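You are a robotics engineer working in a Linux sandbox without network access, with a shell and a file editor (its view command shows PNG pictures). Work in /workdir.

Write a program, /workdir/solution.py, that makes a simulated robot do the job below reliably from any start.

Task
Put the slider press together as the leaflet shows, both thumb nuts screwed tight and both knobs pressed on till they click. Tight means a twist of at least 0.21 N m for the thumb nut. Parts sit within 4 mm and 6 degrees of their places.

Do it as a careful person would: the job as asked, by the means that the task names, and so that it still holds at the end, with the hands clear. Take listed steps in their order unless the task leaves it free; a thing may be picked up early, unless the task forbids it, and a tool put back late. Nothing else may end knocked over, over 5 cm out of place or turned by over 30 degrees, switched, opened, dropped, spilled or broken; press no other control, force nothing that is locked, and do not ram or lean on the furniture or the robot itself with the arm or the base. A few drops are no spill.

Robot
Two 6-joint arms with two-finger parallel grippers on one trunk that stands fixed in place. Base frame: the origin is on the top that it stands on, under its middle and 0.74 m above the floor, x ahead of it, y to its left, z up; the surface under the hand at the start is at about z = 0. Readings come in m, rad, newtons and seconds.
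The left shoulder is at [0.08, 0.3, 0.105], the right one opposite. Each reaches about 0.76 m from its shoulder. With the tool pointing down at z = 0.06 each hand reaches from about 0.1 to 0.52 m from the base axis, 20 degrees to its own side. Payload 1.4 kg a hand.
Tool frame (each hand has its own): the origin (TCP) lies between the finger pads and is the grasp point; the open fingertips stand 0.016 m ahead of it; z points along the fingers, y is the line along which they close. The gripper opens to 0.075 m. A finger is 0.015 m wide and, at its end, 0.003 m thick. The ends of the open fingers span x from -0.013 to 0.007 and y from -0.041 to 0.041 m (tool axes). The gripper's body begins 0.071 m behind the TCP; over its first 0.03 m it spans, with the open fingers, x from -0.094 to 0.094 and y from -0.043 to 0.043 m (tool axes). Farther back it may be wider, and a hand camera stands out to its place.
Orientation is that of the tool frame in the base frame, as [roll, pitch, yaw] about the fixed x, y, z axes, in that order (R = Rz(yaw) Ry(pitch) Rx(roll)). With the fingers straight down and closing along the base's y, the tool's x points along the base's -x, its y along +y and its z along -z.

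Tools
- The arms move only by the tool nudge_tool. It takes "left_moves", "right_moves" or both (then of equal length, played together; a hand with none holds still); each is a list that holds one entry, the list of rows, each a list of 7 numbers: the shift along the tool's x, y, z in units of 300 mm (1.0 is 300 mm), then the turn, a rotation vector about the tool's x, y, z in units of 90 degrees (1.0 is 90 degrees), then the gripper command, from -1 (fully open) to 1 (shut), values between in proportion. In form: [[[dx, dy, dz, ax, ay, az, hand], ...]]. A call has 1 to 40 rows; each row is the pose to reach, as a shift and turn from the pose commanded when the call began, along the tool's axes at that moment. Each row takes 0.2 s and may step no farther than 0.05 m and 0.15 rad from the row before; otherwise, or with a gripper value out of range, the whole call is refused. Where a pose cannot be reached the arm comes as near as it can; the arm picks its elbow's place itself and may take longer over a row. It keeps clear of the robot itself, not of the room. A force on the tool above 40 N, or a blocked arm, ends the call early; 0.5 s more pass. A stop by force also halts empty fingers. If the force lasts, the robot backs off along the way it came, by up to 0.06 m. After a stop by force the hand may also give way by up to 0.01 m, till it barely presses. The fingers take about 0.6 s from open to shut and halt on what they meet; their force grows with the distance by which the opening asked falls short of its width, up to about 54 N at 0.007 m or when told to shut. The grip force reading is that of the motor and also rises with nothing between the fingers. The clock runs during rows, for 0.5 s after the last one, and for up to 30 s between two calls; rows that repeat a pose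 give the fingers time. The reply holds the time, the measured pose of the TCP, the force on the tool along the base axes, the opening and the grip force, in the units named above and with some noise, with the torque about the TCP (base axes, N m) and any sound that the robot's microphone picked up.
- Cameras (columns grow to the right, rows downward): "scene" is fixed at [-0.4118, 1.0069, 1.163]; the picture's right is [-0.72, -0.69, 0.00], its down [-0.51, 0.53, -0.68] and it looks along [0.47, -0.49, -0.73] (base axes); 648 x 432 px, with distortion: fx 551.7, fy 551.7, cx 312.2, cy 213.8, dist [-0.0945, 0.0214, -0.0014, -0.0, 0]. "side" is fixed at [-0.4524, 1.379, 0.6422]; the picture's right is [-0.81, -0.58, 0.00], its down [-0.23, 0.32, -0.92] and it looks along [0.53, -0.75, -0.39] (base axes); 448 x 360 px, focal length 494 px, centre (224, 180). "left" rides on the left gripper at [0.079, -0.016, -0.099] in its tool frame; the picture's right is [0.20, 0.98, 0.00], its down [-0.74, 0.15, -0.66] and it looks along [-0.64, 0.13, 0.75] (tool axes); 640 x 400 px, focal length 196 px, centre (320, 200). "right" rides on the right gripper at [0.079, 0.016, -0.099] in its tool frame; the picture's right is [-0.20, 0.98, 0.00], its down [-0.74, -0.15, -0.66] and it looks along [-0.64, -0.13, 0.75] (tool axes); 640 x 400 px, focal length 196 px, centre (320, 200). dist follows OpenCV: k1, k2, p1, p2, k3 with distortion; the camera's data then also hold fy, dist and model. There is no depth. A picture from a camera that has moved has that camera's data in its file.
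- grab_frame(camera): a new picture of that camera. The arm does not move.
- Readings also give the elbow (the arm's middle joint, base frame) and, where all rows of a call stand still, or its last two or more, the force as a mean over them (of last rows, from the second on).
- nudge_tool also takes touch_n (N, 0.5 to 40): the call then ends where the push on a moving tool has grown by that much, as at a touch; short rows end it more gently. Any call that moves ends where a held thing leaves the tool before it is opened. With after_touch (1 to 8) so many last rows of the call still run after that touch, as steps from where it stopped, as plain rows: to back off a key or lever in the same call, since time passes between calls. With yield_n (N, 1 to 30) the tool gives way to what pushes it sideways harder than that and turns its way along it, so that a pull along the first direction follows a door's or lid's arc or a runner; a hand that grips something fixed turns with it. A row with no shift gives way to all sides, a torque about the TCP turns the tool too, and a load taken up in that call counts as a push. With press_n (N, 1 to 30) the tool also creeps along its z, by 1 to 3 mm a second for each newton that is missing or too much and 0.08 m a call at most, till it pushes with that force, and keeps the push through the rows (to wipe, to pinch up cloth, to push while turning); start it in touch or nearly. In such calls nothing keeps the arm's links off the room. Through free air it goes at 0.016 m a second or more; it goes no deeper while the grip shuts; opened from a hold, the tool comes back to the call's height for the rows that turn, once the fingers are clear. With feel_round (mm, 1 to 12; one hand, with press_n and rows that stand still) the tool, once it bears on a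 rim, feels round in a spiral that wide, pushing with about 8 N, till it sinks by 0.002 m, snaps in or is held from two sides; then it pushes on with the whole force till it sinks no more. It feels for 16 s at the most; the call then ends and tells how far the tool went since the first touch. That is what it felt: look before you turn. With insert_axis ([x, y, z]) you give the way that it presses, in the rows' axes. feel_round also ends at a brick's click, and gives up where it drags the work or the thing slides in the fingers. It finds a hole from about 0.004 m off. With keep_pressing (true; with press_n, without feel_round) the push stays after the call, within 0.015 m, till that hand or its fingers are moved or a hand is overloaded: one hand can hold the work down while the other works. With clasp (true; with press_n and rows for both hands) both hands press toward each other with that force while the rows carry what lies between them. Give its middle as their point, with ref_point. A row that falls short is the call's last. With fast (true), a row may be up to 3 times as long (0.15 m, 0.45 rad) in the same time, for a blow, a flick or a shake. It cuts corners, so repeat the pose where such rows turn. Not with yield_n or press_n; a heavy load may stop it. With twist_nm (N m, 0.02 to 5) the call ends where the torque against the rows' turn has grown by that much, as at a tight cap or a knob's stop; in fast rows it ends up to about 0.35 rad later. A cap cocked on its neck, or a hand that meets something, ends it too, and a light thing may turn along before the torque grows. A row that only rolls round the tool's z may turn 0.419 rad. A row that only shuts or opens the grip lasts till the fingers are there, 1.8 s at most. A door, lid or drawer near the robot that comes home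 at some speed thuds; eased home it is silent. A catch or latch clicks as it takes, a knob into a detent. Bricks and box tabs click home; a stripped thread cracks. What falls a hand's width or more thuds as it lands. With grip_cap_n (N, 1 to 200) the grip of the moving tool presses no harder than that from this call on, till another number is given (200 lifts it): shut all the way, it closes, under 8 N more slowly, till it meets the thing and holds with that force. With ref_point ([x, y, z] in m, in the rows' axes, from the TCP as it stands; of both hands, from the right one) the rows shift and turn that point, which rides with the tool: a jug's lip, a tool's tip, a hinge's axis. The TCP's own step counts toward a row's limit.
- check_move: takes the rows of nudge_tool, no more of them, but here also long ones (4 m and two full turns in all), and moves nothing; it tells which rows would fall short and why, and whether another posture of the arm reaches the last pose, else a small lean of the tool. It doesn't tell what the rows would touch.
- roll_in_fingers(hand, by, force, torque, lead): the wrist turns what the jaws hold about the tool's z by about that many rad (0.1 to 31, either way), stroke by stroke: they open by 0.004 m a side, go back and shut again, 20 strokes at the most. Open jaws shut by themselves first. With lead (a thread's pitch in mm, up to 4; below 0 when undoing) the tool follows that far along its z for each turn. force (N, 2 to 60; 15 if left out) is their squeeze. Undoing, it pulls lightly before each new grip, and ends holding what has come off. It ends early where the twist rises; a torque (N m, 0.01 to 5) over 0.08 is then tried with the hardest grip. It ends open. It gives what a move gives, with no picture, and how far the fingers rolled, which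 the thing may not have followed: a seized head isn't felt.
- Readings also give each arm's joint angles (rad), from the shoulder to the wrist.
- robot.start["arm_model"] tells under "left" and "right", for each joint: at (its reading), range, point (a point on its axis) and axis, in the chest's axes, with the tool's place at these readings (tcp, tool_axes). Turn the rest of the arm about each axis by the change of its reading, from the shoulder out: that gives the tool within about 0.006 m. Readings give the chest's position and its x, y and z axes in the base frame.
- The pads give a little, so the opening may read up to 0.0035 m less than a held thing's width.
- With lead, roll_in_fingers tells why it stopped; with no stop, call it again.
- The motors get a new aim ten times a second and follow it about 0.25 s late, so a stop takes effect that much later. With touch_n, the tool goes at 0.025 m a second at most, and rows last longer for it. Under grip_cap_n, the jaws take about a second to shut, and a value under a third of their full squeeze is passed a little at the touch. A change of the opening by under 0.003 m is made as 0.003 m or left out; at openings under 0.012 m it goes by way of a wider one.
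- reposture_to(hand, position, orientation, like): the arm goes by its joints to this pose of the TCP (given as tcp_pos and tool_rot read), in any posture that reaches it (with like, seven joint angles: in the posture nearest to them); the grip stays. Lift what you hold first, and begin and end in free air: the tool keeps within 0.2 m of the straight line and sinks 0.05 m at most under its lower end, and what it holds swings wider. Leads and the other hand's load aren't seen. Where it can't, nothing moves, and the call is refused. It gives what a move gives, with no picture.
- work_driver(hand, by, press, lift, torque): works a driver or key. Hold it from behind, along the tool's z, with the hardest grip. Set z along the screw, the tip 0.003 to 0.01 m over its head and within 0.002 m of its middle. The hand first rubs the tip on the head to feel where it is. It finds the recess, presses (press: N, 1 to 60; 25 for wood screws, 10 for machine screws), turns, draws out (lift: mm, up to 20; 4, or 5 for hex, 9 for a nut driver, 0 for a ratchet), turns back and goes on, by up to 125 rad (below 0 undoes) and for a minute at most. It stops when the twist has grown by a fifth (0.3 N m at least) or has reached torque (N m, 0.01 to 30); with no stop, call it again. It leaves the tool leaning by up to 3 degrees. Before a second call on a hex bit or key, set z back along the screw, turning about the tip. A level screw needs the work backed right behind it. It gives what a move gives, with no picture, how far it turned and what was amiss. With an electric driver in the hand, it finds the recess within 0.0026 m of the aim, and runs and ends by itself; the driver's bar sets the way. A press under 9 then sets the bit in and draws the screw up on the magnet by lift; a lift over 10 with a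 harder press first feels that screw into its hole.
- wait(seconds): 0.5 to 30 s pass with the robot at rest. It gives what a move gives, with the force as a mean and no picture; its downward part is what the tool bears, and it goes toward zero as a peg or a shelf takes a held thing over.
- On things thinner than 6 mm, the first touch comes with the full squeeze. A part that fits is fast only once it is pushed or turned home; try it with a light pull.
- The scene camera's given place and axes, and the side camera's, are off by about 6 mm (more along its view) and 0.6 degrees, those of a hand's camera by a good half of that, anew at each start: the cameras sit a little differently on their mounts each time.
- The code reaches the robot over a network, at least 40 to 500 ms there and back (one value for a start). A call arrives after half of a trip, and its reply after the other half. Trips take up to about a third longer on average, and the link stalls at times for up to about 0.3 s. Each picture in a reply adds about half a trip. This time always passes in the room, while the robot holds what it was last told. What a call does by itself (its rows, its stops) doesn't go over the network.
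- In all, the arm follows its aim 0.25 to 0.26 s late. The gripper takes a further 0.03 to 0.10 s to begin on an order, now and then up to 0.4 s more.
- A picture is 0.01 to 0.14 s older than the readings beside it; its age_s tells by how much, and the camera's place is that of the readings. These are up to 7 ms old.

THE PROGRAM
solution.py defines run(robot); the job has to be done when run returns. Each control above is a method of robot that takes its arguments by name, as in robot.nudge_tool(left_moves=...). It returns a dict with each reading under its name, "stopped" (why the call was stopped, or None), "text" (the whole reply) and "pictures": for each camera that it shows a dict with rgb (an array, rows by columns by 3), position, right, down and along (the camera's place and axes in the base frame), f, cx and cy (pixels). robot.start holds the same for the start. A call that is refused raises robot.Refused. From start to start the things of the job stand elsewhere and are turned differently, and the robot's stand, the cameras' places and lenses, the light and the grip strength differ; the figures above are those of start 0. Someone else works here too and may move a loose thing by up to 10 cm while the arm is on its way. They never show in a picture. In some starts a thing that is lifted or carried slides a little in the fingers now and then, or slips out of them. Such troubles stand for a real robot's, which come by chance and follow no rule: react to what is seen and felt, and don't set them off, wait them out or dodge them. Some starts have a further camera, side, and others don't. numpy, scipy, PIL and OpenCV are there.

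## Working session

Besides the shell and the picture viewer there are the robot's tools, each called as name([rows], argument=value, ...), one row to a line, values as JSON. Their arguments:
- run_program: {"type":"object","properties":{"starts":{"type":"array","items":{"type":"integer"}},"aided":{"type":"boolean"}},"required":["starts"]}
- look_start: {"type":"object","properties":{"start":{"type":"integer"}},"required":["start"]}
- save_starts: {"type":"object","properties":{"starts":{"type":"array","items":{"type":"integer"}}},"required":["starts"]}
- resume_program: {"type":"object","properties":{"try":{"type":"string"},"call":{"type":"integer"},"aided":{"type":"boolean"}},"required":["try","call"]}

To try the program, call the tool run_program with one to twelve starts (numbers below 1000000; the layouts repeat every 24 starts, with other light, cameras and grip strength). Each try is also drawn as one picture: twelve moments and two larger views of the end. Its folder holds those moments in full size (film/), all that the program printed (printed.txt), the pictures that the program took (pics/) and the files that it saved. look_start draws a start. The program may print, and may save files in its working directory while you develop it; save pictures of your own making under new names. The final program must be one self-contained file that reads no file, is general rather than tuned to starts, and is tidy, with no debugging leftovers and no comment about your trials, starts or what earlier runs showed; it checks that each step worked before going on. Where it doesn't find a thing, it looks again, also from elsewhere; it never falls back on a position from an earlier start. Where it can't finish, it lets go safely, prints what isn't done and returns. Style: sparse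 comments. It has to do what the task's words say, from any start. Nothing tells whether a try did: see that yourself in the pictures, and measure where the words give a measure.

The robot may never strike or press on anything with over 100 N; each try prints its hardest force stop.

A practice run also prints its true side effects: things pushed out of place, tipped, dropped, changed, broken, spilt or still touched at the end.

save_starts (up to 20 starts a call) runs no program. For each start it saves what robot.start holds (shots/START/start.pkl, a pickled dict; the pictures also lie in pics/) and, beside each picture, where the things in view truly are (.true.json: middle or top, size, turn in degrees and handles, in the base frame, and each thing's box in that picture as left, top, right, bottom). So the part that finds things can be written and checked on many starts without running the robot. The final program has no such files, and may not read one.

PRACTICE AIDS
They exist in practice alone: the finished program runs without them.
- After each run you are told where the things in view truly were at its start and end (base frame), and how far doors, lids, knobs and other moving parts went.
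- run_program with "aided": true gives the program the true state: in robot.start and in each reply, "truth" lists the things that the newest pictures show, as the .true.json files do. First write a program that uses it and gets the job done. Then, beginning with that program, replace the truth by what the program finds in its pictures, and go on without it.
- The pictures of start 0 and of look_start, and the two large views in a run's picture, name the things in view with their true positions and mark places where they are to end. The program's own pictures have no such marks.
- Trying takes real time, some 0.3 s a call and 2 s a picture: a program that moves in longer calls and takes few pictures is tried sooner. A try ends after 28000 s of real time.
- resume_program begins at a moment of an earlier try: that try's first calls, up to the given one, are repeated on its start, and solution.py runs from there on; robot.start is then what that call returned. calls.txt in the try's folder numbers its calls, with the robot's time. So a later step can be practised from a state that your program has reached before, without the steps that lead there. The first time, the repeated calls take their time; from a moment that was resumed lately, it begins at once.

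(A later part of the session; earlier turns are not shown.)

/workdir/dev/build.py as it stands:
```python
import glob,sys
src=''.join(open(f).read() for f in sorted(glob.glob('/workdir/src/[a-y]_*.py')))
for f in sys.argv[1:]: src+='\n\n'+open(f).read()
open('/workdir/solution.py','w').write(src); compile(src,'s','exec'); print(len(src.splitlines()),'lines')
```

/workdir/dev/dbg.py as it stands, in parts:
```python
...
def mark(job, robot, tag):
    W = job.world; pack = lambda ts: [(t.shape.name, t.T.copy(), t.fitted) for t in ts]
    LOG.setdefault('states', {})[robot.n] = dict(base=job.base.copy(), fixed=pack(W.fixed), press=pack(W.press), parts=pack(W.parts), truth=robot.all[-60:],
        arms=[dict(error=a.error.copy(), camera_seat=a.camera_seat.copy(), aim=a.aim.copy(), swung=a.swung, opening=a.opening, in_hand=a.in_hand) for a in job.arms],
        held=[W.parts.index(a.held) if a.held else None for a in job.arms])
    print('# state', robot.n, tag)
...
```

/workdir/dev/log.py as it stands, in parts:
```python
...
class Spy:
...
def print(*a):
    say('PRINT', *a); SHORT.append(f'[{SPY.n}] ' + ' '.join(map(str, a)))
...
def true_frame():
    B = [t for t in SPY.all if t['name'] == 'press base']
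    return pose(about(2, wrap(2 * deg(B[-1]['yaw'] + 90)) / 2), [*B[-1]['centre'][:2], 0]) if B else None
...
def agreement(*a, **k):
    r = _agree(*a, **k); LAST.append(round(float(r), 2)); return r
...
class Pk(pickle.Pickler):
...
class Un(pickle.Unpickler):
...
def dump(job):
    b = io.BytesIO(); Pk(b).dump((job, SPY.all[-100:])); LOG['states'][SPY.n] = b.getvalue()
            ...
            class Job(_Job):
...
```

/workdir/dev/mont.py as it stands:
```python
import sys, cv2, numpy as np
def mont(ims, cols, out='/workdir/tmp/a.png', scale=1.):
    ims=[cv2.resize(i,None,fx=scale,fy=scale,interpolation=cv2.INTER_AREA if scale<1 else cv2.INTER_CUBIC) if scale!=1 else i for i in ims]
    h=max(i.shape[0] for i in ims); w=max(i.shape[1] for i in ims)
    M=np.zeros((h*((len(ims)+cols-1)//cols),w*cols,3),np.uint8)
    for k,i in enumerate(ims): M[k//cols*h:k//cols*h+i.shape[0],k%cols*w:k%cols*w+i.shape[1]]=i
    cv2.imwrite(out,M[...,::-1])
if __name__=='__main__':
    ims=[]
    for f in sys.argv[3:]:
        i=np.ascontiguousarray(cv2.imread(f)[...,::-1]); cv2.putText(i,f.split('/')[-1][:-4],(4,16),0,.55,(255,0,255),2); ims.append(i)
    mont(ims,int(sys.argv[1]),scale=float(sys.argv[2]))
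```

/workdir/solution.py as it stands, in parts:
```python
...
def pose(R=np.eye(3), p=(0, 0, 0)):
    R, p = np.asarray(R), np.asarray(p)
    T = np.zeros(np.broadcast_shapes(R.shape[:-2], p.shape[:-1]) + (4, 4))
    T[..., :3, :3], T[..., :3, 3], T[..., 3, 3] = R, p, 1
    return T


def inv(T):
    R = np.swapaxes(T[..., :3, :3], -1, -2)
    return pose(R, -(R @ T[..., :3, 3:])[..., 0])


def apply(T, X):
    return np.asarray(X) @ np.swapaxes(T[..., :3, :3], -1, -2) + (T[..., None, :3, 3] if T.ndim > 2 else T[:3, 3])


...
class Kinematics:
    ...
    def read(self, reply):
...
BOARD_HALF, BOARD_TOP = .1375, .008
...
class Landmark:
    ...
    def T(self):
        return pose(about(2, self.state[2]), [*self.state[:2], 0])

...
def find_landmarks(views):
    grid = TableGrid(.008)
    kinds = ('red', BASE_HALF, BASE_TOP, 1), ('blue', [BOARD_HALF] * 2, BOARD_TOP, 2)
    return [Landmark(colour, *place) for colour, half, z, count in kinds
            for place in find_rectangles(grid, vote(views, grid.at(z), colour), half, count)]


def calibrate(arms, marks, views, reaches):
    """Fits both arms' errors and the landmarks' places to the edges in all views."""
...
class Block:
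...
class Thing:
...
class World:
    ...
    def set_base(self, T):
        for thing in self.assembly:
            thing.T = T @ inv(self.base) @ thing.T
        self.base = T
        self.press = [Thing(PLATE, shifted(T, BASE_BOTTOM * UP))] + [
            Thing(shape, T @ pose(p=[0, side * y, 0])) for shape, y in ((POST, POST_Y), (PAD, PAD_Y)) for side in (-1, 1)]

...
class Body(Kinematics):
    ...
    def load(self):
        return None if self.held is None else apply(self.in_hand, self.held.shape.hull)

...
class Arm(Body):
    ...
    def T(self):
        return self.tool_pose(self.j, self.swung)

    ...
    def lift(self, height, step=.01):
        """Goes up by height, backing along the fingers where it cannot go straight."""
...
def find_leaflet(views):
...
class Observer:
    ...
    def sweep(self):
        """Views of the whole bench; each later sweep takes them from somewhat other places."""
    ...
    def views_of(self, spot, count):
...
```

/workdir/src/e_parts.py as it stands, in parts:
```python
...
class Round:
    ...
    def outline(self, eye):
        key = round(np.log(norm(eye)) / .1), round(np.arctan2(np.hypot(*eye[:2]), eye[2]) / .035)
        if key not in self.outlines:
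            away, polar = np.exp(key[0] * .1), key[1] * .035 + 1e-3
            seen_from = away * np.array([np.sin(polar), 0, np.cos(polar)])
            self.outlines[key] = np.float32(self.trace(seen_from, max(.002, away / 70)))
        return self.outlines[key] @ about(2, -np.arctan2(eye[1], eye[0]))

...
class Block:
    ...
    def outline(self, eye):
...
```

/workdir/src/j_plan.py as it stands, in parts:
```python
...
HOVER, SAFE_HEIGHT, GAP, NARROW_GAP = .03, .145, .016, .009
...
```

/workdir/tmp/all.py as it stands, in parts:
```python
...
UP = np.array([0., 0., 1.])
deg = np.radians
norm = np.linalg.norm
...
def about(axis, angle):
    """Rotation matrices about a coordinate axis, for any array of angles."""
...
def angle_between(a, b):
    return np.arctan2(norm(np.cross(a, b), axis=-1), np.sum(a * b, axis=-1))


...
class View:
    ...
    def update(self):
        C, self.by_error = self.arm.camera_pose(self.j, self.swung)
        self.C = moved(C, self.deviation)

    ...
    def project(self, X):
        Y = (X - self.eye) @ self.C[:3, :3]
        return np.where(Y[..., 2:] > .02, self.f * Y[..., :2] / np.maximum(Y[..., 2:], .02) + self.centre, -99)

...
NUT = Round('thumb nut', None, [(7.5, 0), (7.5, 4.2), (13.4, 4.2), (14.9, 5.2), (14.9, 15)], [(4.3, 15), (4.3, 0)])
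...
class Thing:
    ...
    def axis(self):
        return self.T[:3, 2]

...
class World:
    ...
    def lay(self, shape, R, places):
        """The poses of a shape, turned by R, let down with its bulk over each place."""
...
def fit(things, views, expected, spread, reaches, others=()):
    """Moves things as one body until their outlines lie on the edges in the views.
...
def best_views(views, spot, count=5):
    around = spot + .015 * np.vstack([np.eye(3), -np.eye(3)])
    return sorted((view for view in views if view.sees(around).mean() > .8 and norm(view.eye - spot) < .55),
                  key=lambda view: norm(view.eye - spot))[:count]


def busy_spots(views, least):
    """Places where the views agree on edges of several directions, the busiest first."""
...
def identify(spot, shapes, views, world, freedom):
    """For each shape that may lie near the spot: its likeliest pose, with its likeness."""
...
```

```bash
cd /workdir; cat src/h_fit.py; sed -n 1,200p src/c_vision.py
```

```text
# ---------------------------------------------------------------- measuring parts

def find_outline(thing, view, reach, others=()):
    """The thing's outline points (own frame) with their edges in the picture, and how many could be seen."""
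    X, m = thing.shape.outline(apply(inv(thing.T), view.eye))
    W = apply(thing.T, X)
    uv, n, strength, seen = view.find_edges(W, m @ thing.T[:3, :3].T, reach)
    for other in others:
        if other is not thing and other.may_hide(thing, view.eye):
            seen &= ~other.hides(W, view.eye)
    good = seen & (strength > 5)
    return X[good], uv[good], n[good], strength[good], seen.sum()


def fit(things, views, expected, spread, reaches, others=()):
    """Moves things as one body until their outlines lie on the edges in the views.

    expected is a frame on that body, whose place is known to spread along and about its own axes.
    Gives the frame's new pose.
    """
    frame = expected
    prior = np.kron(np.eye(2), expected[:3, :3].T) / np.array(spread)[:, None]
    for reach in reaches:
        found = [(thing, view, find_outline(thing, view, reach, others)) for thing in things for view in views]
        for _ in range(3):
            rows = [np.c_[prior, prior @ motion(expected, frame)]]
            for thing, view, (X, uv, n, strength, _) in found:
                W = apply(thing.T, X)
                r, g = view.misfit(W, uv, n)
                noise = max(.4, reach / 4)
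                weight = np.sqrt(np.minimum(strength / 20, 1)) / (2 * noise * (1 + (r / noise / 2) ** 2))
                rows.append(np.c_[by_motion(g, W, frame[:3, 3]), r] * weight[:, None])
            J = np.vstack(rows)
            step = moved(frame, -np.linalg.lstsq(J[:, :6], J[:, 6], rcond=None)[0]) @ inv(frame)
            frame = step @ frame
            for thing in things:
                thing.T = step @ thing.T
    return frame


def agreement(thing, views, others=()):
    """The share of the thing's visible outline that lies on edges."""
    hits, total = 0, 0
    for view in views:
        X, uv, n, strength, seen = find_outline(thing, view, 2, others)
        r = view.misfit(apply(thing.T, X), uv, n)[0]
        hits, total = hits + np.sum(np.exp(-(r / .9) ** 2) * ramp(strength, 3, 12)), total + seen
    return hits / max(total, 20)


# ---------------------------------------------------------------- pictures

def store(image):
    return np.round(255 * image).astype(np.uint16 if image.ndim == 3 else np.uint8)


def sample(stored, uv):
    uv = uv.astype(np.float32)
    return cv2.remap(stored, uv[..., 0], uv[..., 1], cv2.INTER_LINEAR, borderMode=cv2.BORDER_CONSTANT) / np.float32(255)


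def ramp(x, a, b):
    return np.clip((x - a) / (b - a), 0, 1)


def colour_map(rgb, colour):
    r, g, b = np.moveaxis(rgb, -1, 0)
    if colour == 'red':
        return ramp((r - np.maximum(g, b)) / (r + 20), .2, .45)
    if colour == 'blue':
        return ramp((b - r) / (b + 20), .2, .4)
    if colour == 'yellow':
        return ramp((np.minimum(r, 1.4 * g) - b) / (r + 20), .3, .55) * ramp(g / (r + 1), .4, .55)
    if colour == 'white':
        return ramp(rgb.min(-1), 70, 110) * ramp(rgb.min(-1) / (rgb.max(-1) + 1), .55, .7)
    if colour == 'black':
        return ramp(rgb.max(-1), 125, 85) * ramp(rgb.max(-1) - rgb.min(-1), 45, 25)


class View:
    """A picture from a hand camera, with the camera's pose in the base frame."""

    def __init__(self, arm, picture):
        self.arm, self.j, self.swung, self.width = arm, arm.j.copy(), arm.swung, arm.width
        self.f, self.centre = picture['f'], np.array([picture['cx'], picture['cy']]) - .5
        self.rgb = store(cv2.GaussianBlur(np.float32(picture['rgb']), (0, 0), .7))
        self.maps = {}
        self.deviation = np.zeros(6)
        self.update()
        self.mask_hand()

    def mask_hand(self):
        own, hand = self.from_tool(), np.zeros(self.rgb.shape[:2], np.uint8)
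        slices = [[(x, y, z) for x in (max(back, -.065), FINGER_FRONT) for y in (0, thick)] for z, back, thick in FINGER]
        solids = [on_finger(np.vstack(pair), side, self.width) for pair in zip(slices, slices[1:]) for side in (-1, 1)]
        solids.append(np.array([(x, y, z) for x, z in ((-.094, -.076), (.01, -.058), (.01, -.11)) for y in (-.043, .043)]))
        for X in solids:
            cv2.fillConvexPoly(hand, cv2.convexHull(np.round(own.project(X) * 8).astype(np.int32)), 1, shift=3)
        hand[[0, -1]] = hand[:, [0, -1]] = 1
        self.free = store(1. - cv2.dilate(hand, np.ones((3, 3))))

    def from_tool(self):
        """The same picture with the camera's pose in the tool frame."""
        own = copy.copy(self)
        own.C = self.arm.camera_in_tool()
        return own

    @property
    def eye(self):
        return self.C[:3, 3]

    def update(self):
        C, self.by_error = self.arm.camera_pose(self.j, self.swung)
        self.C = moved(C, self.deviation)

    def map(self, colour):
        if colour not in self.maps:
            self.maps[colour] = store(colour_map(self.rgb / np.float32(255), colour))
        return self.maps[colour]

    def project(self, X):
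        Y = (X - self.eye) @ self.C[:3, :3]
        return np.where(Y[..., 2:] > .02, self.f * Y[..., :2] / np.maximum(Y[..., 2:], .02) + self.centre, -99)

    def sees(self, X):
        return sample(self.free, self.project(X).reshape(1, -1, 2)).reshape(X.shape[:-1]) > .99

    def find_edges(self, X, outward, reach, colour=None, inside=True):
        """Looks across a predicted outline for its edge; gives offsets, strengths and picture normals."""
        uv, n = self.project(X), unit((outward @ self.C[:3, :3])[:, :2])
        s = np.arange(-reach - 3, reach + 3.01, .5)
        grid = uv[:, None] + n[:, None] * s[:, None]
        rgb, free = sample(self.rgb, grid), sample(self.free, grid)
        slope = norm(rgb[:, 7:-5] - rgb[:, 5:-7], axis=2)
        valid = (free[:, :-12] > .99) & (free[:, 12:] > .99)
        seen = valid[:, valid.shape[1] // 2].copy()
        if colour:
            m = sample(self.map(colour), grid)
            m = m if inside else 1 - m
            valid &= np.minimum(m[:, :-12], m[:, 2:-10]) - np.maximum(m[:, 12:], m[:, 10:-2]) > .4
        valid[:, 1:-1] &= (slope[:, 1:-1] >= slope[:, :-2]) & (slope[:, 1:-1] >= slope[:, 2:])
        valid[:, [0, -1]] = False
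        s = s[6:-6]
        best = np.argmax(valid * slope * np.exp(-.5 * (s / reach) ** 2), 1)
        i, k = np.arange(len(X)), np.clip(best, 1, len(s) - 2)
        a, b, c = slope[i, k - 1], slope[i, k], slope[i, k + 1]
        offset = s[k] + .25 * np.clip((a - c) / np.minimum(a - 2 * b + c, -1e-6), -1, 1)
        return uv + n * offset[:, None], n, b * valid[i, best], seen

    def misfit(self, X, uv, n):
        """Distances of projected points from their edges, and the derivative by each point."""
        Y = (X - self.eye) @ self.C[:3, :3]
        z = np.maximum(Y[:, 2:], .02)
        r = np.sum((self.f * Y[:, :2] / z + self.centre - uv) * n, 1)
        return r, self.f / z * np.c_[n, -np.sum(n * Y[:, :2] / z, 1)] @ self.C[:3, :3].T


def by_motion(gradient, X, origin):
    return np.c_[gradient, np.cross(X - origin, gradient)]


# ---------------------------------------------------------------- outlines
# An outline is a set of points on a thing's visible edges, with the direction across each edge.

def across(X, tangent, outward, eye):
    m = unit(np.cross(X - eye, tangent))
    return m * np.sign(np.sum(m * outward, -1, keepdims=True))


def slab_outline(half, z0, z1, rounding, eye, step):
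    corners = np.array([[1, -1], [1, 1], [-1, 1], [-1, -1]]) * (np.array(half) - rounding)
    points, normals = [], []
    for a, b in zip(corners, np.roll(corners, -1, 0)):
        t = np.r_[unit(b - a), 0]
        out = np.cross(t, UP)
        facing = (eye[:2] - a) @ out[:2] > 0
        s = np.linspace(.04, .96, max(2, round(norm(b - a) / step)))[:, None]
        X = np.c_[a + (b - a) * s, np.full(len(s), z0 + rounding if facing else z1 - rounding)]
        m = across(X, t, out + (-UP if facing else UP), eye)
        points.append(X + rounding * m)
        normals.append(m)
    return np.vstack(points), np.vstack(normals)


def circle_outline(centre, radius, eye, n=24):
    a = (np.arange(n) + .5) * 2 * np.pi / n
    out = np.c_[np.cos(a), np.sin(a), 0 * a]
    X = centre + radius * out
    return X, across(X, np.cross(UP, out), out, eye)
```

```bash
cd /workdir; cp solution.py tmp/solution_final2.py; cat > dev/probe.py <<'E'
def run(robot):
    global SPY
    SPY = Spy(robot)
    job = Job(SPY); world = job.world
    for arm in job.arms: arm.lift(SAFE_HEIGHT - arm.T[2, 3])
    world.fixed.append(Thing(Block('guard', (.06, .13), .14), pose(p=[.358, .3, 0])))
    sweeps = []
    for k in range(2):
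        views = job.sweep(); marks = find_landmarks(views)
        calibrate(job.arms, marks, views, (30, 20, 12, 6, 3, 3))
        world.set_base(marks[0].T)
        world.boards = [Thing(Block('board', mark.half, BOARD_TOP), mark.T) for mark in marks[1:]]
        leaflet = find_leaflet(views)
        world.leaflet = [leaflet] if leaflet else world.leaflet
        sweeps.append(views)
    nut = [t for t in SPY.all if t['name'] == 'thumb nut' and t['centre'][2] < .05][-1]
    builtins.print(nut)
    spot = apply(world.base @ inv(true_frame()), nut['centre'])
    sets = [job.views_of(spot, 3) for _ in range(5)]
    world.fixed.pop()
    b = io.BytesIO(); Pk(b).dump((job, sweeps, sets, spot, nut)); open('probe.pkl', 'wb').write(b.getvalue())
E
python3 dev/build.py dev/log.py dev/probe.py; grep -n "def vantages" -A32 src/j_plan.py; grep -n "def stages" -A32 src/j_plan.py; grep -n "def free_places" -A22 src/j_plan.py; grep -n "def best_move" -A75 src/j_plan.py
```

```text
2366 lines
170:def vantages(world, spot, rng, count=3, tries=500):
171-    """Arms and their joints for close views of a spot from different sides."""
172-    options = []
173-    for arm in world.arms:
174-        R = tool(rng.uniform(-np.pi, np.pi, tries), rng.uniform(-.4, .8, tries))
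175-        ahead = rng.uniform([0, -.03, .13], [.04, .03, .26], (tries, 3))
176-        T = pose(R, spot - np.sum(R * ahead[:, None], -1))
177-        j = arm.joints(T)
178-        good = np.nonzero((arm.spare(j) > .05) & (T[:, 2, 3] > SAFE_HEIGHT) & (np.abs(j[:, 4]) < .9))[0]
179-        for k in good[arm.clearance(j[good], OPEN) > .025] if len(good) else ():
180-            eye = apply(T[k], arm.camera_in_tool()[:3, 3])
181-            hidden = sum(thing.hides(spot + square(.012, 2) + .01 * UP, eye).mean() for thing in world.things
182-                         if thing.distance(spot) > .015 and capsule_distance(thing.middle, eye, spot) < thing.size)
183-            options.append([4 * norm(eye - spot) + 2 * hidden + norm(arm.foot[:3, 3] - spot), unit(eye - spot), arm, j[k]])
184-    for _ in range(count if options else 0):
185-        _, way, arm, j = min(options, key=lambda option: option[0])
186-        yield arm, j
187-        for option in options:
188-            option[0] += 1.5 * ramp(angle_between(option[1], way), .9, 0) + .3 * (option[2] is not arm)
189-
190-
191-# For each part: its distance from the press's middle, its height when home and when merely laid on,
192-# and the heights at which it has to find its way over or into an earlier part.
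193-SEATS = {
194-    DISC: (PAD_Y, PAD_TOP, PAD_TOP, [(.029, None)]),
195-    RING: (PAD_Y, BASE_TOP, BASE_TOP, [(.037, DISC)]),
196-    PLUNGER: (PAD_Y, .037, .037, [(.061, RING)]),
197-    BRIDGE: (0, POST_SHOULDER, POST_SHOULDER, [(.143, None), (POST_TOP, None)]),
198-    NUT: (POST_Y, .115, .1225, [(POST_TOP, None)]),
199-    BUSH: (PAD_Y, .103, .114, [(.143, PLUNGER)]),
200-    KNOB: (PAD_Y, .129, .131, [(.143, PLUNGER)]),
201-}
202-
92:def stages(world, part):
93-    """Poses in which the part could be laid by on its way, each with the poses to let it go in."""
94-    shape, (places, cramped) = part.shape, free_places(world, part)
95-    feet = np.array([arm.foot[:3, 3] for arm in world.arms])
96-    reach = norm(places[:, None] - feet, axis=-1)
97-    cramped = cramped + .7 * norm(places - part.centre, axis=1) + .5 * norm(places - world.base[:3, 3], axis=1)
98-    nearest = norm(feet - part.centre, axis=1).argmin()
99-    wishes = [4 * np.abs(reach[:, nearest] - r) for r in (.38, .28)] + [4 * reach.max(1)] * 2
100-    wishes.append(4 * np.abs(reach[:, 1 - nearest] - .33) + 20 * ramp(reach[:, nearest], .5, .6))
101-    tilt = angle_between(part.axis, UP)
102-    for k, wish in enumerate(wishes if len(places) else ()):
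103-        place = places[(cramped + wish).argmin()]
104-        cramped = cramped + 2 * (norm(places - place, axis=1) < .06)
105-        bearing = np.arctan2(*(place - feet[nearest])[1::-1])
106-        for rest in shape.rests():
107-            if rest > tilt + .1 or rest > 2.5 or (rest and k > 1):
108-                continue
109-            tilts = [rest + off for off in (0, -.26, -.13, .13, .26) if not off or (
110-                tilt > .3 and (rest or off > 0) and falls_to(shape, rest + 1.5 * off) == rest)]
111-            turns = (0, .8, 1.6, 2.4) if shape is BRIDGE else (0, 1.57, 3.14, 4.71) if tilt > .3 else (0,)
112-            for turn in turns:
113-                poses = [world.lay(shape, about(2, bearing + turn) @ about(1, t), place)[0] for t in [rest] + tilts]
114-                if world.gaps(apply(poses[0], shape.hull) + .012 * UP, ignore=[part]).min() > .003:
115-                    yield poses[0], poses[1:]
116-
117-
118-class Move:
119-    """Taking a part by one grasp to its seat or, with a release pose, to where it is to rest."""
120-
121-    def __init__(self, cost, part, arm, hold, spin, gap, release=None, rest=None):
122-        self.cost, self.part, self.arm, self.release, self.rest = cost, part, arm, release, rest
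123-        self.grasp, self.width = GRASPS[part.shape].poses[hold, spin], GRASPS[part.shape].width[hold]
124-        self.opening = min(self.width + gap, OPEN)
71:def free_places(world, part):
72-    """Level places with room around them, and how cramped each is."""
73-    X = TableGrid(.02).at(.025).reshape(-1, 3)
74-    X = X[world.on_bench(X, .08) & world.level(X, min(part.size, .04) + .012) & (world.floor(X) < BASE_TOP)]
75-    others = [thing for thing in world.things if thing is not part and thing not in world.boards]
76-    low, high = (np.min([thing.distance(X + z * UP) for thing in others], 0) - min(part.size, .06) for z in (-.01, .075))
77-    roomy = low > .02
78-    return X[roomy], (ramp(low, .06, .01) + ramp(high, .12, .02))[roomy]
79-
80-
81-def falls_to(shape, tilt):
82-    """The tilt at which a part comes to rest when it is let go at this one."""
83-    def height(tilt):
84-        return -((shape.hull - shape.bulk) @ about(1, tilt)[2]).min()
85-
86-    step = .02 * np.sign(height(tilt - .01) - height(tilt + .01))
87-    while height(tilt + step) < height(tilt):
88-        tilt += step
89-    return min(shape.rests(), key=lambda rest: abs(rest - abs(wrap(tilt))))
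90-
91-
92-def stages(world, part):
93-    """Poses in which the part could be laid by on its way, each with the poses to let it go in."""
152:def best_move(world, seat):
153-    """The next move towards filling the seat, if need be one that clears a neighbour away."""
154-    parts = world.loose(seat.shape)
155-    for enough, *how in ((EASY, False, GAP), (np.inf, True, GAP), (np.inf, True, NARROW_GAP),
156-                         (np.inf, True, NARROW_GAP, -.0005)):
157-        move = min((plan(world, part, seat, *how) for part in parts), key=lambda move: move.cost)
158-        if move.cost < enough:
159-            return move
160-    hemmed = parts + [Thing(seat.shape, world.base @ seat.local)]
161-    gaps = {other: min(part.distance(other.centre) for part in hemmed if part is not other) - other.size
162-            for other in world.loose()}
163-    for other in sorted(gaps, key=gaps.get)[:3]:
164-        move = plan(world, other, None, True, NARROW_GAP)
165-        if gaps[other] < .08 and move.cost < np.inf:
166-            return move
167-    raise Lost(parts[seat.failures % len(parts)], 'lies where no hand can take it to the press')
168-
169-
170-def vantages(world, spot, rng, count=3, tries=500):
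171-    """Arms and their joints for close views of a spot from different sides."""
172-    options = []
173-    for arm in world.arms:
174-        R = tool(rng.uniform(-np.pi, np.pi, tries), rng.uniform(-.4, .8, tries))
175-        ahead = rng.uniform([0, -.03, .13], [.04, .03, .26], (tries, 3))
176-        T = pose(R, spot - np.sum(R * ahead[:, None], -1))
177-        j = arm.joints(T)
178-        good = np.nonzero((arm.spare(j) > .05) & (T[:, 2, 3] > SAFE_HEIGHT) & (np.abs(j[:, 4]) < .9))[0]
179-        for k in good[arm.clearance(j[good], OPEN) > .025] if len(good) else ():
180-            eye = apply(T[k], arm.camera_in_tool()[:3, 3])
181-            hidden = sum(thing.hides(spot + square(.012, 2) + .01 * UP, eye).mean() for thing in world.things
182-                         if thing.distance(spot) > .015 and capsule_distance(thing.middle, eye, spot) < thing.size)
183-            options.append([4 * norm(eye - spot) + 2 * hidden + norm(arm.foot[:3, 3] - spot), unit(eye - spot), arm, j[k]])
184-    for _ in range(count if options else 0):
185-        _, way, arm, j = min(options, key=lambda option: option[0])
186-        yield arm, j
187-        for option in options:
188-            option[0] += 1.5 * ramp(angle_between(option[1], way), .9, 0) + .3 * (option[2] is not arm)
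189-
190-
191-# For each part: its distance from the press's middle, its height when home and when merely laid on,
192-# and the heights at which it has to find its way over or into an earlier part.
193-SEATS = {
194-    DISC: (PAD_Y, PAD_TOP, PAD_TOP, [(.029, None)]),
195-    RING: (PAD_Y, BASE_TOP, BASE_TOP, [(.037, DISC)]),
196-    PLUNGER: (PAD_Y, .037, .037, [(.061, RING)]),
197-    BRIDGE: (0, POST_SHOULDER, POST_SHOULDER, [(.143, None), (POST_TOP, None)]),
198-    NUT: (POST_Y, .115, .1225, [(POST_TOP, None)]),
199-    BUSH: (PAD_Y, .103, .114, [(.143, PLUNGER)]),
200-    KNOB: (PAD_Y, .129, .131, [(.143, PLUNGER)]),
201-}
202-
203-
204-class Seat:
205-    def __init__(self, shape, side):
206-        y, self.home, self.laid, self.gates = SEATS[shape]
207-        self.shape, self.side, self.part, self.seen, self.failures = shape, side, None, np.inf, 0
208-        self.xy, self.hover = np.array([0, side * y]), self.gates[0][0] + .011
209-        self.local, self.done = self.at(self.xy, self.laid), False
210-        self.slack = min(.004, .55 * (self.gates[-1][0] - self.laid))
211-        self.name = shape.name if shape is BRIDGE else f'{"left" if side > 0 else "right"} {shape.name}'
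212-
213-    def at(self, xy, z):
214-        """The part's pose on its way down; the bridge leans while it is high up, where the wrist could not hold it level."""
215-        return pose(about(1, -6.4 * max(z - .127, 0) * (self.shape is BRIDGE)), [*xy, z])
216-
217-    def access(self, base):
218-        heights = np.r_[self.laid, np.linspace(self.laid + .008, self.hover, 3)]
219-        lifts = np.array([base @ self.at(self.xy, z) @ inv(base @ self.local) for z in heights])
220-        return dict(lifts=lifts, gap=NARROW_GAP, steepest=.85)
221-
222-    def take(self, part, local, base):
223-        """Notes a part that has been seen to sit here."""
224-        self.part, self.seen, part.fitted = part, local[2, 3], True
225-        facing, height = np.arctan2(local[1, 0], local[0, 0]), np.clip(self.seen, self.home, self.laid)
226-        part.T = base @ pose(about(2, facing), [*local[:2, 3], height])
227-
```

resume_program(try="037_start229", call=572, aided=true)

```text
start 229: the program crashed; ended at 1223 s after 0 calls; force stops 0; side effects: none; picture: runs/038_start229/film.png
truly, at the start (base frame, m): press bridge middle [0.456, 0.595, 0.014], turned -94.0 degrees; forming disc middle [0.339, 0.641, 0.014], turned 70.0 degrees; forming ring middle [0.33, 0.801, 0.021], turned -102.0 degrees; plunger middle [0.233, -0.114, 0.061], turned 107.0 degrees; guide bush middle [0.394, 0.551, 0.019], turned 140.0 degrees; forming disc middle [0.479, 0.353, 0.006], turned 64.0 degrees; forming ring middle [0.245, 0.625, 0.029], turned -109.0 degrees; plunger middle [0.419, -0.167, 0.061], turned 102.0 degrees; guide bush middle [0.4, 0.724, 0.019], turned 73.0 degrees; thumb nut middle [0.175, 0.159, 0.008], turned 150.0 degrees; press knob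 middle [0.496, 0.001, 0.025], turned -56.0 degrees; thumb nut middle [0.481, 0.107, 0.011], turned 160.0 degrees; press knob middle [0.351, -0.153, 0.025], turned 112.0 degrees; press base middle [0.358, 0.3, 0.065], turned -90.0 degrees; leaflet middle [0.666, 0.294, 0.133], turned -89.0 degrees; blue board middle [0.356, -0.036, 0.004], turned -91.0 degrees
truly, at the end (base frame, m): press bridge middle [0.358, 0.299, 0.109], turned 90.0 degrees; forming disc middle [0.358, 0.341, 0.031], turned 98.0 degrees; forming ring middle [0.358, 0.342, 0.04], turned -158.0 degrees; plunger middle [0.358, 0.257, 0.09], turned 159.0 degrees; guide bush middle [0.394, 0.551, 0.019], turned 140.0 degrees; forming disc middle [0.358, 0.257, 0.031], turned 5.0 degrees; forming ring middle [0.358, 0.258, 0.04], turned -164.0 degrees; plunger middle [0.358, 0.342, 0.09], turned 164.0 degrees; guide bush middle [0.4, 0.724, 0.019], turned 73.0 degrees; thumb nut middle [0.254, 0.019, 0.023], turned -31.0 degrees; press knob middle [0.496, 0.001, 0.025], turned -56.0 degrees; thumb nut middle [0.358, 0.193, 0.122], turned 40.0 degrees; press knob middle [0.351, -0.153, 0.025], turned 112.0 degrees; blue board middle [0.356, -0.036, 0.004], turned -91.0 degrees; blue board middle [0.351, 0.602, 0.004], turned -94.0 degrees; press base middle [0.358, 0.3, 0.065], turned -90.0 degrees
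Traceback (most recent call last):
  File "solution.py", line 2349, in run
    job = Job(SPY); world = job.world
  File "solution.py", line 1840, in __init__
    super().__init__(robot)
    ~~~~~~~~~~~~~~~~^^^^^^^
  File "solution.py", line 1669, in __init__
    self.arms = [Arm(robot, name, self.world) for name in ('left', 'right')]
                 ~~~^^^^^^^^^^^^^^^^^^^^^^^^^
  File "solution.py", line 982, in __init__
    super().__init__(robot.start, name, world)
    ~~~~~~~~~~~~~~~~^^^^^^^^^^^^^^^^^^^^^^^^^^
  File "solution.py", line 865, in __init__
    super().__init__(start, name)
    ~~~~~~~~~~~~~~~~^^^^^^^^^^^^^
  File "solution.py", line 228, in __init__
    picture = start['pictures'][name]
              ~~~~~~~~~~~~~~~~~^^^^^^
KeyError: 'left'
```

```bash
cd /workdir; sed -n 218,245p solution.py; sed -n 978,1000p solution.py; python3 - <<'E'
s=open('/workdir/dev/probe.py').read()
s=s.replace("    job = Job(SPY); world = job.world\n","""    first = pickle.load(open(sorted(glob.glob('/workdir/shots/*/start.pkl'))[0], 'rb'))
    start = dict(robot.start); start['pictures'] = {n: robot.grab_frame(camera=n)['pictures'][n] for n in ('left', 'right')}
    start.setdefault('arm_model', first['arm_model']); SPY.start = start
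    job = Job(SPY); world = job.world
""")
open('/workdir/dev/probe.py','w').write(s)
E
python3 dev/build.py dev/log.py dev/probe.py; ls shots | head -3
```

```text
    def __init__(self, start, name):
        self.name, self.side = name, 1 if name == 'left' else -1
        model = start['arm_model'][name]
        self.foot = pose(p=[model['point'][0][0], model['point'][0][1], 0])
        ends = np.array([self.own_joints(q) for q in np.array(model['range']).T])
        self.low, self.high = ends.min(0), ends.max(0)
        self.error = np.zeros(len(SPREAD))
        self.swung = 0.
        self.j = None
        self.read(start)
        picture = start['pictures'][name]
        U, _, V = np.linalg.svd(np.array([picture['right'], picture['down'], picture['along']]).T)
        self.camera_seat = inv(self.reading) @ pose(U @ V, picture['position'])

    def own_joints(self, q):
        return np.array([-self.side * q[0], q[1], q[3], q[4], self.side * (q[5] - np.pi / 2), self.side * q[6]])

    def read(self, reply):
        roll, pitch, yaw = reply[self.name + '_tool_rot']
        self.reading = pose(about(2, yaw) @ about(1, pitch) @ about(0, roll), reply[self.name + '_tcp_pos'])
        j = self.own_joints(reply[self.name + '_joint angles'])
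        T, points, axes = chain(j)
        weight = np.array([5., 5, 5, 1, 1, 1])
        J = jacobian(points, axes, T[:3, 3]) * weight[:, None]
        j = j + np.linalg.solve(J.T @ J + np.eye(6), J.T @ (weight * motion(self.foot @ T, self.reading)))
        if self.j is not None:
            self.swung = np.clip(self.swung + (j[0] - self.j[0]) / .004, -1, 1)
        self.j = j


class Arm(Body):
    def __init__(self, robot, name, world):
        super().__init__(robot.start, name, world)
        self.robot = robot
        self.aim, self.lead = self.j.copy(), 0.
        self.opening, self.held_width = OPEN, 0.
        self.reply = robot.start

    @property
    def T(self):
        return self.tool_pose(self.j, self.swung)

    def take(self, reply):
        self.reply = reply
        for arm in self.world.arms:
            arm.read(reply)
        self.world.heard += str(reply.get('heard') or '')
        if self.held is not None:
            self.held.T = self.T @ self.in_hand
            if 'left the tool' in (reply.get('stopped') or '') or self.width < self.held_width - .006:
                part, self.held, self.aim, self.lead = self.held, None, self.j.copy(), 0.
2369 lines
0
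1
10
```

resume_program(try="037_start229", call=572, aided=true)

```text
start 229: the program ran to its end; ended at 1499 s after 170 calls; force stops 0; side effects: none; picture: runs/039_start229/film.png
truly, at the start (base frame, m): press bridge middle [0.456, 0.595, 0.014], turned -94.0 degrees; forming disc middle [0.339, 0.641, 0.014], turned 70.0 degrees; forming ring middle [0.33, 0.801, 0.021], turned -102.0 degrees; plunger middle [0.233, -0.114, 0.061], turned 107.0 degrees; guide bush middle [0.394, 0.551, 0.019], turned 140.0 degrees; forming disc middle [0.479, 0.353, 0.006], turned 64.0 degrees; forming ring middle [0.245, 0.625, 0.029], turned -109.0 degrees; plunger middle [0.419, -0.167, 0.061], turned 102.0 degrees; guide bush middle [0.4, 0.724, 0.019], turned 73.0 degrees; thumb nut middle [0.175, 0.159, 0.008], turned 150.0 degrees; press knob middle [0.496, 0.001, 0.025], turned -56.0 degrees; thumb nut middle [0.481, 0.107, 0.011], turned 160.0 degrees; press knob middle [0.351, -0.153, 0.025], turned 112.0 degrees; press base middle [0.358, 0.3, 0.065], turned -90.0 degrees; leaflet middle [0.666, 0.294, 0.133], turned -89.0 degrees; blue board middle [0.356, -0.036, 0.004], turned -91.0 degrees
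truly, at the end (base frame, m): press bridge middle [0.358, 0.299, 0.109], turned 90.0 degrees; forming ring middle [0.358, 0.342, 0.04], turned -158.0 degrees; plunger middle [0.358, 0.257, 0.09], turned 159.0 degrees; guide bush middle [0.394, 0.551, 0.019], turned 140.0 degrees; forming ring middle [0.358, 0.258, 0.04], turned -164.0 degrees; plunger middle [0.358, 0.342, 0.09], turned 164.0 degrees; guide bush middle [0.4, 0.724, 0.019], turned 73.0 degrees; thumb nut middle [0.254, 0.019, 0.023], turned -31.0 degrees; press knob middle [0.496, 0.001, 0.025], turned -56.0 degrees; thumb nut middle [0.358, 0.193, 0.122], turned 40.0 degrees; press knob middle [0.351, -0.153, 0.025], turned 112.0 degrees; blue board middle [0.356, -0.036, 0.004], turned -91.0 degrees; blue board middle [0.351, 0.602, 0.004], turned -94.0 degrees; press base middle [0.358, 0.3, 0.065], turned -90.0 degrees
{'name': 'thumb nut', 'centre': [0.254, 0.019, 0.023], 'size': [0.03, 0.03, 0.015], 'yaw': -31.0, 'tilt': 90, 'foot_top_z': [0.005, 0.041]}
```

```bash
cd /workdir/dev; cat > t_rim.py <<'E'
import sys,glob,io
src=''.join(open(f).read() for f in sorted(glob.glob('/workdir/src/[a-y]_*.py')))+'\n\n'+open('/workdir/dev/log.py').read()
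G={'__name__':'x'}; exec(src,G); globals().update({k:v for k,v in G.items() if k not in('print','__name__')})
class R: start={}; Refused=Exception
G['SPY']=G['Spy'](R)
job,sweeps,sets,spot,nut=G['Un'](open(glob.glob('/workdir/runs/039_start229/probe.pkl')[0],'rb')).load()
world=job.world
np.set_printoptions(precision=2)
for name,views in [(f'sweep{k}',v) for k,v in enumerate(sweeps)]+[(f'set{k}',v) for k,v in enumerate(sets)]:
    for v in views: v.update()
    spots=[s for s in busy_spots(views,.05) if norm((s-spot)[:2])<.03]
    spots9=[s for s in busy_spots(views,.09) if norm((s-spot)[:2])<.03]
    print(name,len(best_views(views,spot)),'spots',[(s-spot)*1e3 for s in spots],len(spots9))
    for s in [spot]+spots[:1]:
        for fr in (2,3):
            for p in identify(s,[NUT],views,world,fr):
                print('   ',fr,f'{p.likeness:.2f}',(p.middle-spot)*1e3,'tilt %.0f'%np.degrees(angle_between(p.axis,UP)),'yaw %.0f'%np.degrees(np.arctan2(p.axis[1],p.axis[0])),'agree %.2f'%agreement(p,best_views(views,s),world.things))
E
python3 t_rim.py
```

```text
sweep0 5 spots [array([ -2.22,   4.6 , -11.  ]), array([ 18.78,  -4.4 , -11.  ]), array([  6.78,  25.6 , -11.  ]), array([  0.78, -19.4 , -11.  ]), array([-20.22, -10.4 , -11.  ]), array([-17.22,  22.6 , -11.  ])] 5
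    2 0.63 [ 0.51 -0.98 -5.04] tilt 35 yaw 78 agree 0.40
    3 0.63 [ 0.51 -0.98 -5.04] tilt 35 yaw 78 agree 0.40
    2 0.59 [ 1.17  1.06 -4.81] tilt 35 yaw -124 agree 0.38
    3 0.59 [ 1.17  1.06 -4.81] tilt 35 yaw -124 agree 0.38
sweep1 5 spots [array([ -2.22,   4.6 , -11.  ]), array([ 15.78, -10.4 , -11.  ]), array([  6.78,  25.6 , -11.  ]), array([ -5.22, -19.4 , -11.  ]), array([ 24.78,  10.6 , -11.  ]), array([-23.22,  -4.4 , -11.  ]), array([-17.22,  22.6 , -11.  ])] 4
    2 0.62 [ 1.42  2.49 -4.31] tilt 35 yaw -124 agree 0.46
    3 0.62 [ 1.42  2.49 -4.31] tilt 35 yaw -124 agree 0.46
    2 0.66 [ 1.97  3.29 -0.16] tilt 90 yaw -122 agree 0.61
    3 0.66 [ 1.97  3.29 -0.16] tilt 90 yaw -122 agree 0.61
set0 3 spots [array([ -2.22,   4.6 , -11.  ]), array([ 15.78, -10.4 , -11.  ]), array([ -5.22, -19.4 , -11.  ]), array([ 18.78,  13.6 , -11.  ]), array([  0.78,  28.6 , -11.  ]), array([-23.22,  -4.4 , -11.  ]), array([-20.22,  19.6 , -11.  ])] 6
    2 0.67 [ 4.43  4.4  -7.68] tilt 0 yaw 125 agree 0.42
    3 0.67 [ 4.43  4.4  -7.68] tilt 0 yaw 125 agree 0.42
    2 0.57 [ 1.77 -0.83 -4.35] tilt 35 yaw 69 agree 0.35
    3 0.57 [ 1.77 -0.83 -4.35] tilt 35 yaw 69 agree 0.35
set1 3 spots [array([ -2.22,   4.6 , -11.  ]), array([ 15.78, -10.4 , -11.  ]), array([ 18.78,  13.6 , -11.  ]), array([  0.78,  28.6 , -11.  ]), array([-11.22, -16.4 , -11.  ]), array([-20.22,  19.6 , -11.  ])] 5
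    2 0.61 [ 1.48  3.52 -4.64] tilt 35 yaw -122 agree 0.41
    3 0.61 [ 1.48  3.52 -4.64] tilt 35 yaw -122 agree 0.41
    2 0.58 [ 1.46  6.47 -4.89] tilt 35 yaw -109 agree 0.33
    3 0.58 [ 1.46  6.47 -4.89] tilt 35 yaw -109 agree 0.33
set2 3 spots [array([ -2.22,   1.6 , -11.  ]), array([ 18.78,  -7.4 , -11.  ]), array([ 15.78,  16.6 , -11.  ]), array([ -5.22,  25.6 , -11.  ]), array([-23.22,  10.6 , -11.  ]), array([-17.22, -16.4 , -11.  ]), array([  3.78, -25.4 , -11.  ])] 4
    2 0.57 [ 1.42  4.61 -0.14] tilt 90 yaw -121 agree 0.47
    3 0.57 [ 1.42  4.61 -0.14] tilt 90 yaw -121 agree 0.47
    2 0.58 [ 1.8   4.12 -0.21] tilt 90 yaw -121 agree 0.46
    3 0.58 [ 1.8   4.12 -0.21] tilt 90 yaw -121 agree 0.46
set3 3 spots [array([  0.78,   4.6 , -11.  ]), array([ 18.78, -10.4 , -11.  ]), array([ -8.22, -16.4 , -11.  ]), array([ -8.22,  25.6 , -11.  ]), array([ 21.78,  13.6 , -11.  ]), array([-23.22,   1.6 , -11.  ])] 5
    2 0.58 [ 0.47 -0.68 -0.23] tilt 90 yaw 60 agree 0.51
    3 0.58 [ 0.47 -0.68 -0.23] tilt 90 yaw 60 agree 0.51
    2 0.61 [ 0.48 -0.71 -0.22] tilt 90 yaw 60 agree 0.51
    3 0.61 [ 0.48 -0.71 -0.22] tilt 90 yaw 60 agree 0.51
set4 3 spots [array([  0.78,   4.6 , -11.  ]), array([  9.78, -16.4 , -11.  ]), array([  9.78,  25.6 , -11.  ]), array([-14.22, -13.4 , -11.  ]), array([ 24.78,   4.6 , -11.  ]), array([-14.22,  22.6 , -11.  ])] 6
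    2 0.67 [-1.01 -1.29 -0.35] tilt 90 yaw 56 agree 0.57
    3 0.67 [-1.01 -1.29 -0.35] tilt 90 yaw 56 agree 0.57
    2 0.67 [-0.98 -1.28 -0.36] tilt 90 yaw 57 agree 0.56
    3 0.67 [-0.98 -1.28 -0.36] tilt 90 yaw 57 agree 0.56
```

```bash
cd /workdir/dev; cat > t_rim2.py <<'E'
exec(open('t_rim.py').read().split("for name,views in")[0])
from mont import mont
ims=[]
for k,views in enumerate(sets):
    for v in views: v.update()
    p=Thing(NUT,world.lay(NUT,about(2,deg(59))@about(1,np.pi/2),spot)[0])
    fit([p],views,pose(p=p.centre),[.004,.004,.0005,.02,.02,.1],(5,3,2),world.things)
    print(k,(p.middle-spot)*1e3,[round(float(agreement(p,[v],world.things)),2) for v in views],[v.arm.name for v in views])
    for v in views:
        q=Thing(NUT,p.T); fit([q],[v],pose(p=q.centre),[.004,.004,.002,.02,.02,.03],(5,3,2),world.things)
        print('     own',(q.middle-p.middle)*1e3,round(float(agreement(q,[v],world.things)),2))
        c=v.project(p.middle).round().astype(int); h=28; S=5
        i=np.uint8(v.rgb/255)[c[1]-h:c[1]+h,c[0]-h:c[0]+h]
        i=cv2.resize(i,None,fx=S,fy=S,interpolation=cv2.INTER_CUBIC)
        X,m=NUT.outline(apply(inv(p.T),v.eye))
        for u in v.project(apply(p.T,X)): cv2.circle(i,tuple(np.int32((u-c+h+.5)*S)),1,(255,0,0),-1)
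        ims.append(i)
mont(ims,5)
E
python3 t_rim2.py; sed -n 1,75p ../src/e_parts.py
```

```text
0 [ 0.61 -0.94 -0.31] [0.62, 0.64, 0.67] ['left', 'left', 'left']
     own [-0.52  0.31  0.4 ] 0.67
     own [ 0.3   0.11 -0.19] 0.65
     own [ 1.75 -0.86 -0.11] 0.68
1 [-0.19 -0.02 -0.71] [0.52, 0.54, 0.55] ['right', 'right', 'right']
     own [-0.15 -0.07 -0.06] 0.54
     own [ 0.87 -1.95  0.16] 0.56
     own [ 0.99 -0.15  0.02] 0.58
2 [-0.39  0.13 -0.22] [0.42, 0.44, 0.71] ['right', 'right', 'right']
     own [ 0.32  0.66 -0.03] 0.44
     own [-0.03  0.17 -0.47] 0.44
     own [-0.25  0.34  0.25] 0.71
3 [ 0.51 -0.78 -0.18] [0.47, 0.62, 0.5] ['left', 'left', 'right']
     own [ 2.51 -0.48 -0.79] 0.49
     own [0.08 0.06 0.08] 0.63
     own [-0.12 -0.06 -0.4 ] 0.51
4 [-0.97 -1.31 -0.36] [0.67, 0.5, 0.57] ['left', 'left', 'right']
     own [0.19 0.23 0.37] 0.68
     own [ 0.1   0.18 -0.06] 0.49
     own [-0.18 -1.62  0.71] 0.6


# ---------------------------------------------------------------- parts
# A part's origin is the middle of its underside when it stands as the leaflet shows it.

class Round:
    """A turned part: its section as (radius, height) in mm, up the outside and down the bore."""

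    def __init__(self, name, colour, outside, bore=()):
        self.name, self.colour = name, colour
        self.outside = np.array(outside) / 1000
        self.section = np.vstack([self.outside, np.array(bore or [(0, outside[-1][1]), (0, outside[0][1])]) / 1000])
        self.radius, self.height = self.outside.max(0)
        a = np.arange(16) * np.pi / 8
        self.hull = np.vstack([np.c_[r * np.cos(a), r * np.sin(a), z + 0 * a] for p, q in zip(self.outside, self.outside[1:])
                               for r, z in np.linspace(p, q, 2 + int(norm(q - p) / .02))])
        self.hull = np.unique(self.hull, axis=0)
        z = np.linspace(self.outside[0, 1], self.height, 60)
        self.bulk = UP * np.average(z, weights=np.interp(z, *self.outside.T[::-1]) ** 3)
        self.outlines = {}

    def rests(self):
        """The tilts at which it can lie on a flat top."""
        rim = np.vstack([self.outside, self.outside * [-1, 1]])
        rim = rim[cv2.convexHull(np.float32(rim), returnPoints=False).ravel()]
        return sorted(abs(np.arctan2(q[1] - p[1], q[0] - p[0])) for p, q in zip(rim, np.roll(rim, -1, 0))
                      if p[0] + q[0] >= 0 and norm(q - p) > (.015 if self.height > .1 else .004))

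    def distance(self, X):
        r, z = np.hypot(X[..., 0], X[..., 1]), X[..., 2]
        return np.min([corner_distance(r - max(r0, r1), np.abs(z - (z0 + z1) / 2) - (z1 - z0) / 2)
                       for (r0, z0), (r1, z1) in zip(self.outside, self.outside[1:]) if z1 > z0], 0)

    def top(self, X):
        r = np.hypot(X[..., 0], X[..., 1])[..., None]
        over = (r >= self.section[-1, 0]) & (r < self.outside[:, 0])
        return np.where(over, self.outside[:, 1], -np.inf).max(-1)

    def hides(self, X, eye):
        d = eye - X
        dz = np.where(np.abs(d[:, 2]) < 1e-7, 1e-7, d[:, 2])
        (r0, z0), (r1, z1) = self.section.T[..., None], np.roll(self.section, -1, 0).T[..., None]
        ends = np.stack([z0 - X[:, 2] - 1e-7, z1 - X[:, 2] + 1e-7]) / dz
        # Along each ray, within each band of the section: the squared radius less that of the band's cone.
        slope = (r1 - r0) / (ends[1] - ends[0])
        first = r0 - slope * ends[0]
        a, b, c = np.sum(d[:, :2] ** 2, 1), np.sum(X[:, :2] * d[:, :2], 1), np.sum(X[:, :2] ** 2, 1)
        t0, t1 = np.clip(ends.min(0), 0, 1), np.clip(ends.max(0), 0, 1)
        t = np.stack([t0, t1, np.clip((slope * first - b) / (a - slope ** 2 + 1e-15), t0, t1)])
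        beyond = a * t * t + 2 * b * t + c - (first + slope * t) ** 2
        return np.any((t1 > t0) & (beyond.min(0) < 0) & (beyond.max(0) > 0), 0)

    def outline(self, eye):
        key = round(np.log(norm(eye)) / .1), round(np.arctan2(np.hypot(*eye[:2]), eye[2]) / .035)
        if key not in self.outlines:
            away, polar = np.exp(key[0] * .1), key[1] * .035 + 1e-3
            seen_from = away * np.array([np.sin(polar), 0, np.cos(polar)])
            self.outlines[key] = np.float32(self.trace(seen_from, max(.002, away / 70)))
        return self.outlines[key] @ about(2, -np.arctan2(eye[1], eye[0]))

    def trace(self, eye, step):
        along = unit(np.roll(self.section, -1, 0) - self.section)
        faces = along[:, ::-1] * [1, -1]
        corners = unit(faces + np.roll(faces, 1, 0))
        pieces = []
        for (r, z), (out, up) in zip(self.section, corners):
            if r > 0:
                X, m = circle_outline([0, 0, z], r, eye, int(np.clip(6.3 * r / step, 8, 40)))
                pieces.append((X, m, X * [1, 1, 0] * out / r + up * UP))
        for p, q, (out, up) in zip(self.outside, self.outside[1:], faces):
            turn = (p[0] * out - up * (eye[2] - p[1])) / (out * np.hypot(*eye[:2]) + 1e-9)
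            if abs(turn) < .9 and norm(q - p) > .003:
                r, z = np.linspace(p, q, 3 + int(norm(q - p) / step / 1.5))[1:-1].T[..., None]
                for a in np.arctan2(eye[1], eye[0]) + np.arccos(turn) * np.array([-1, 1]):
                    radial = np.array([np.cos(a), np.sin(a), 0])
```

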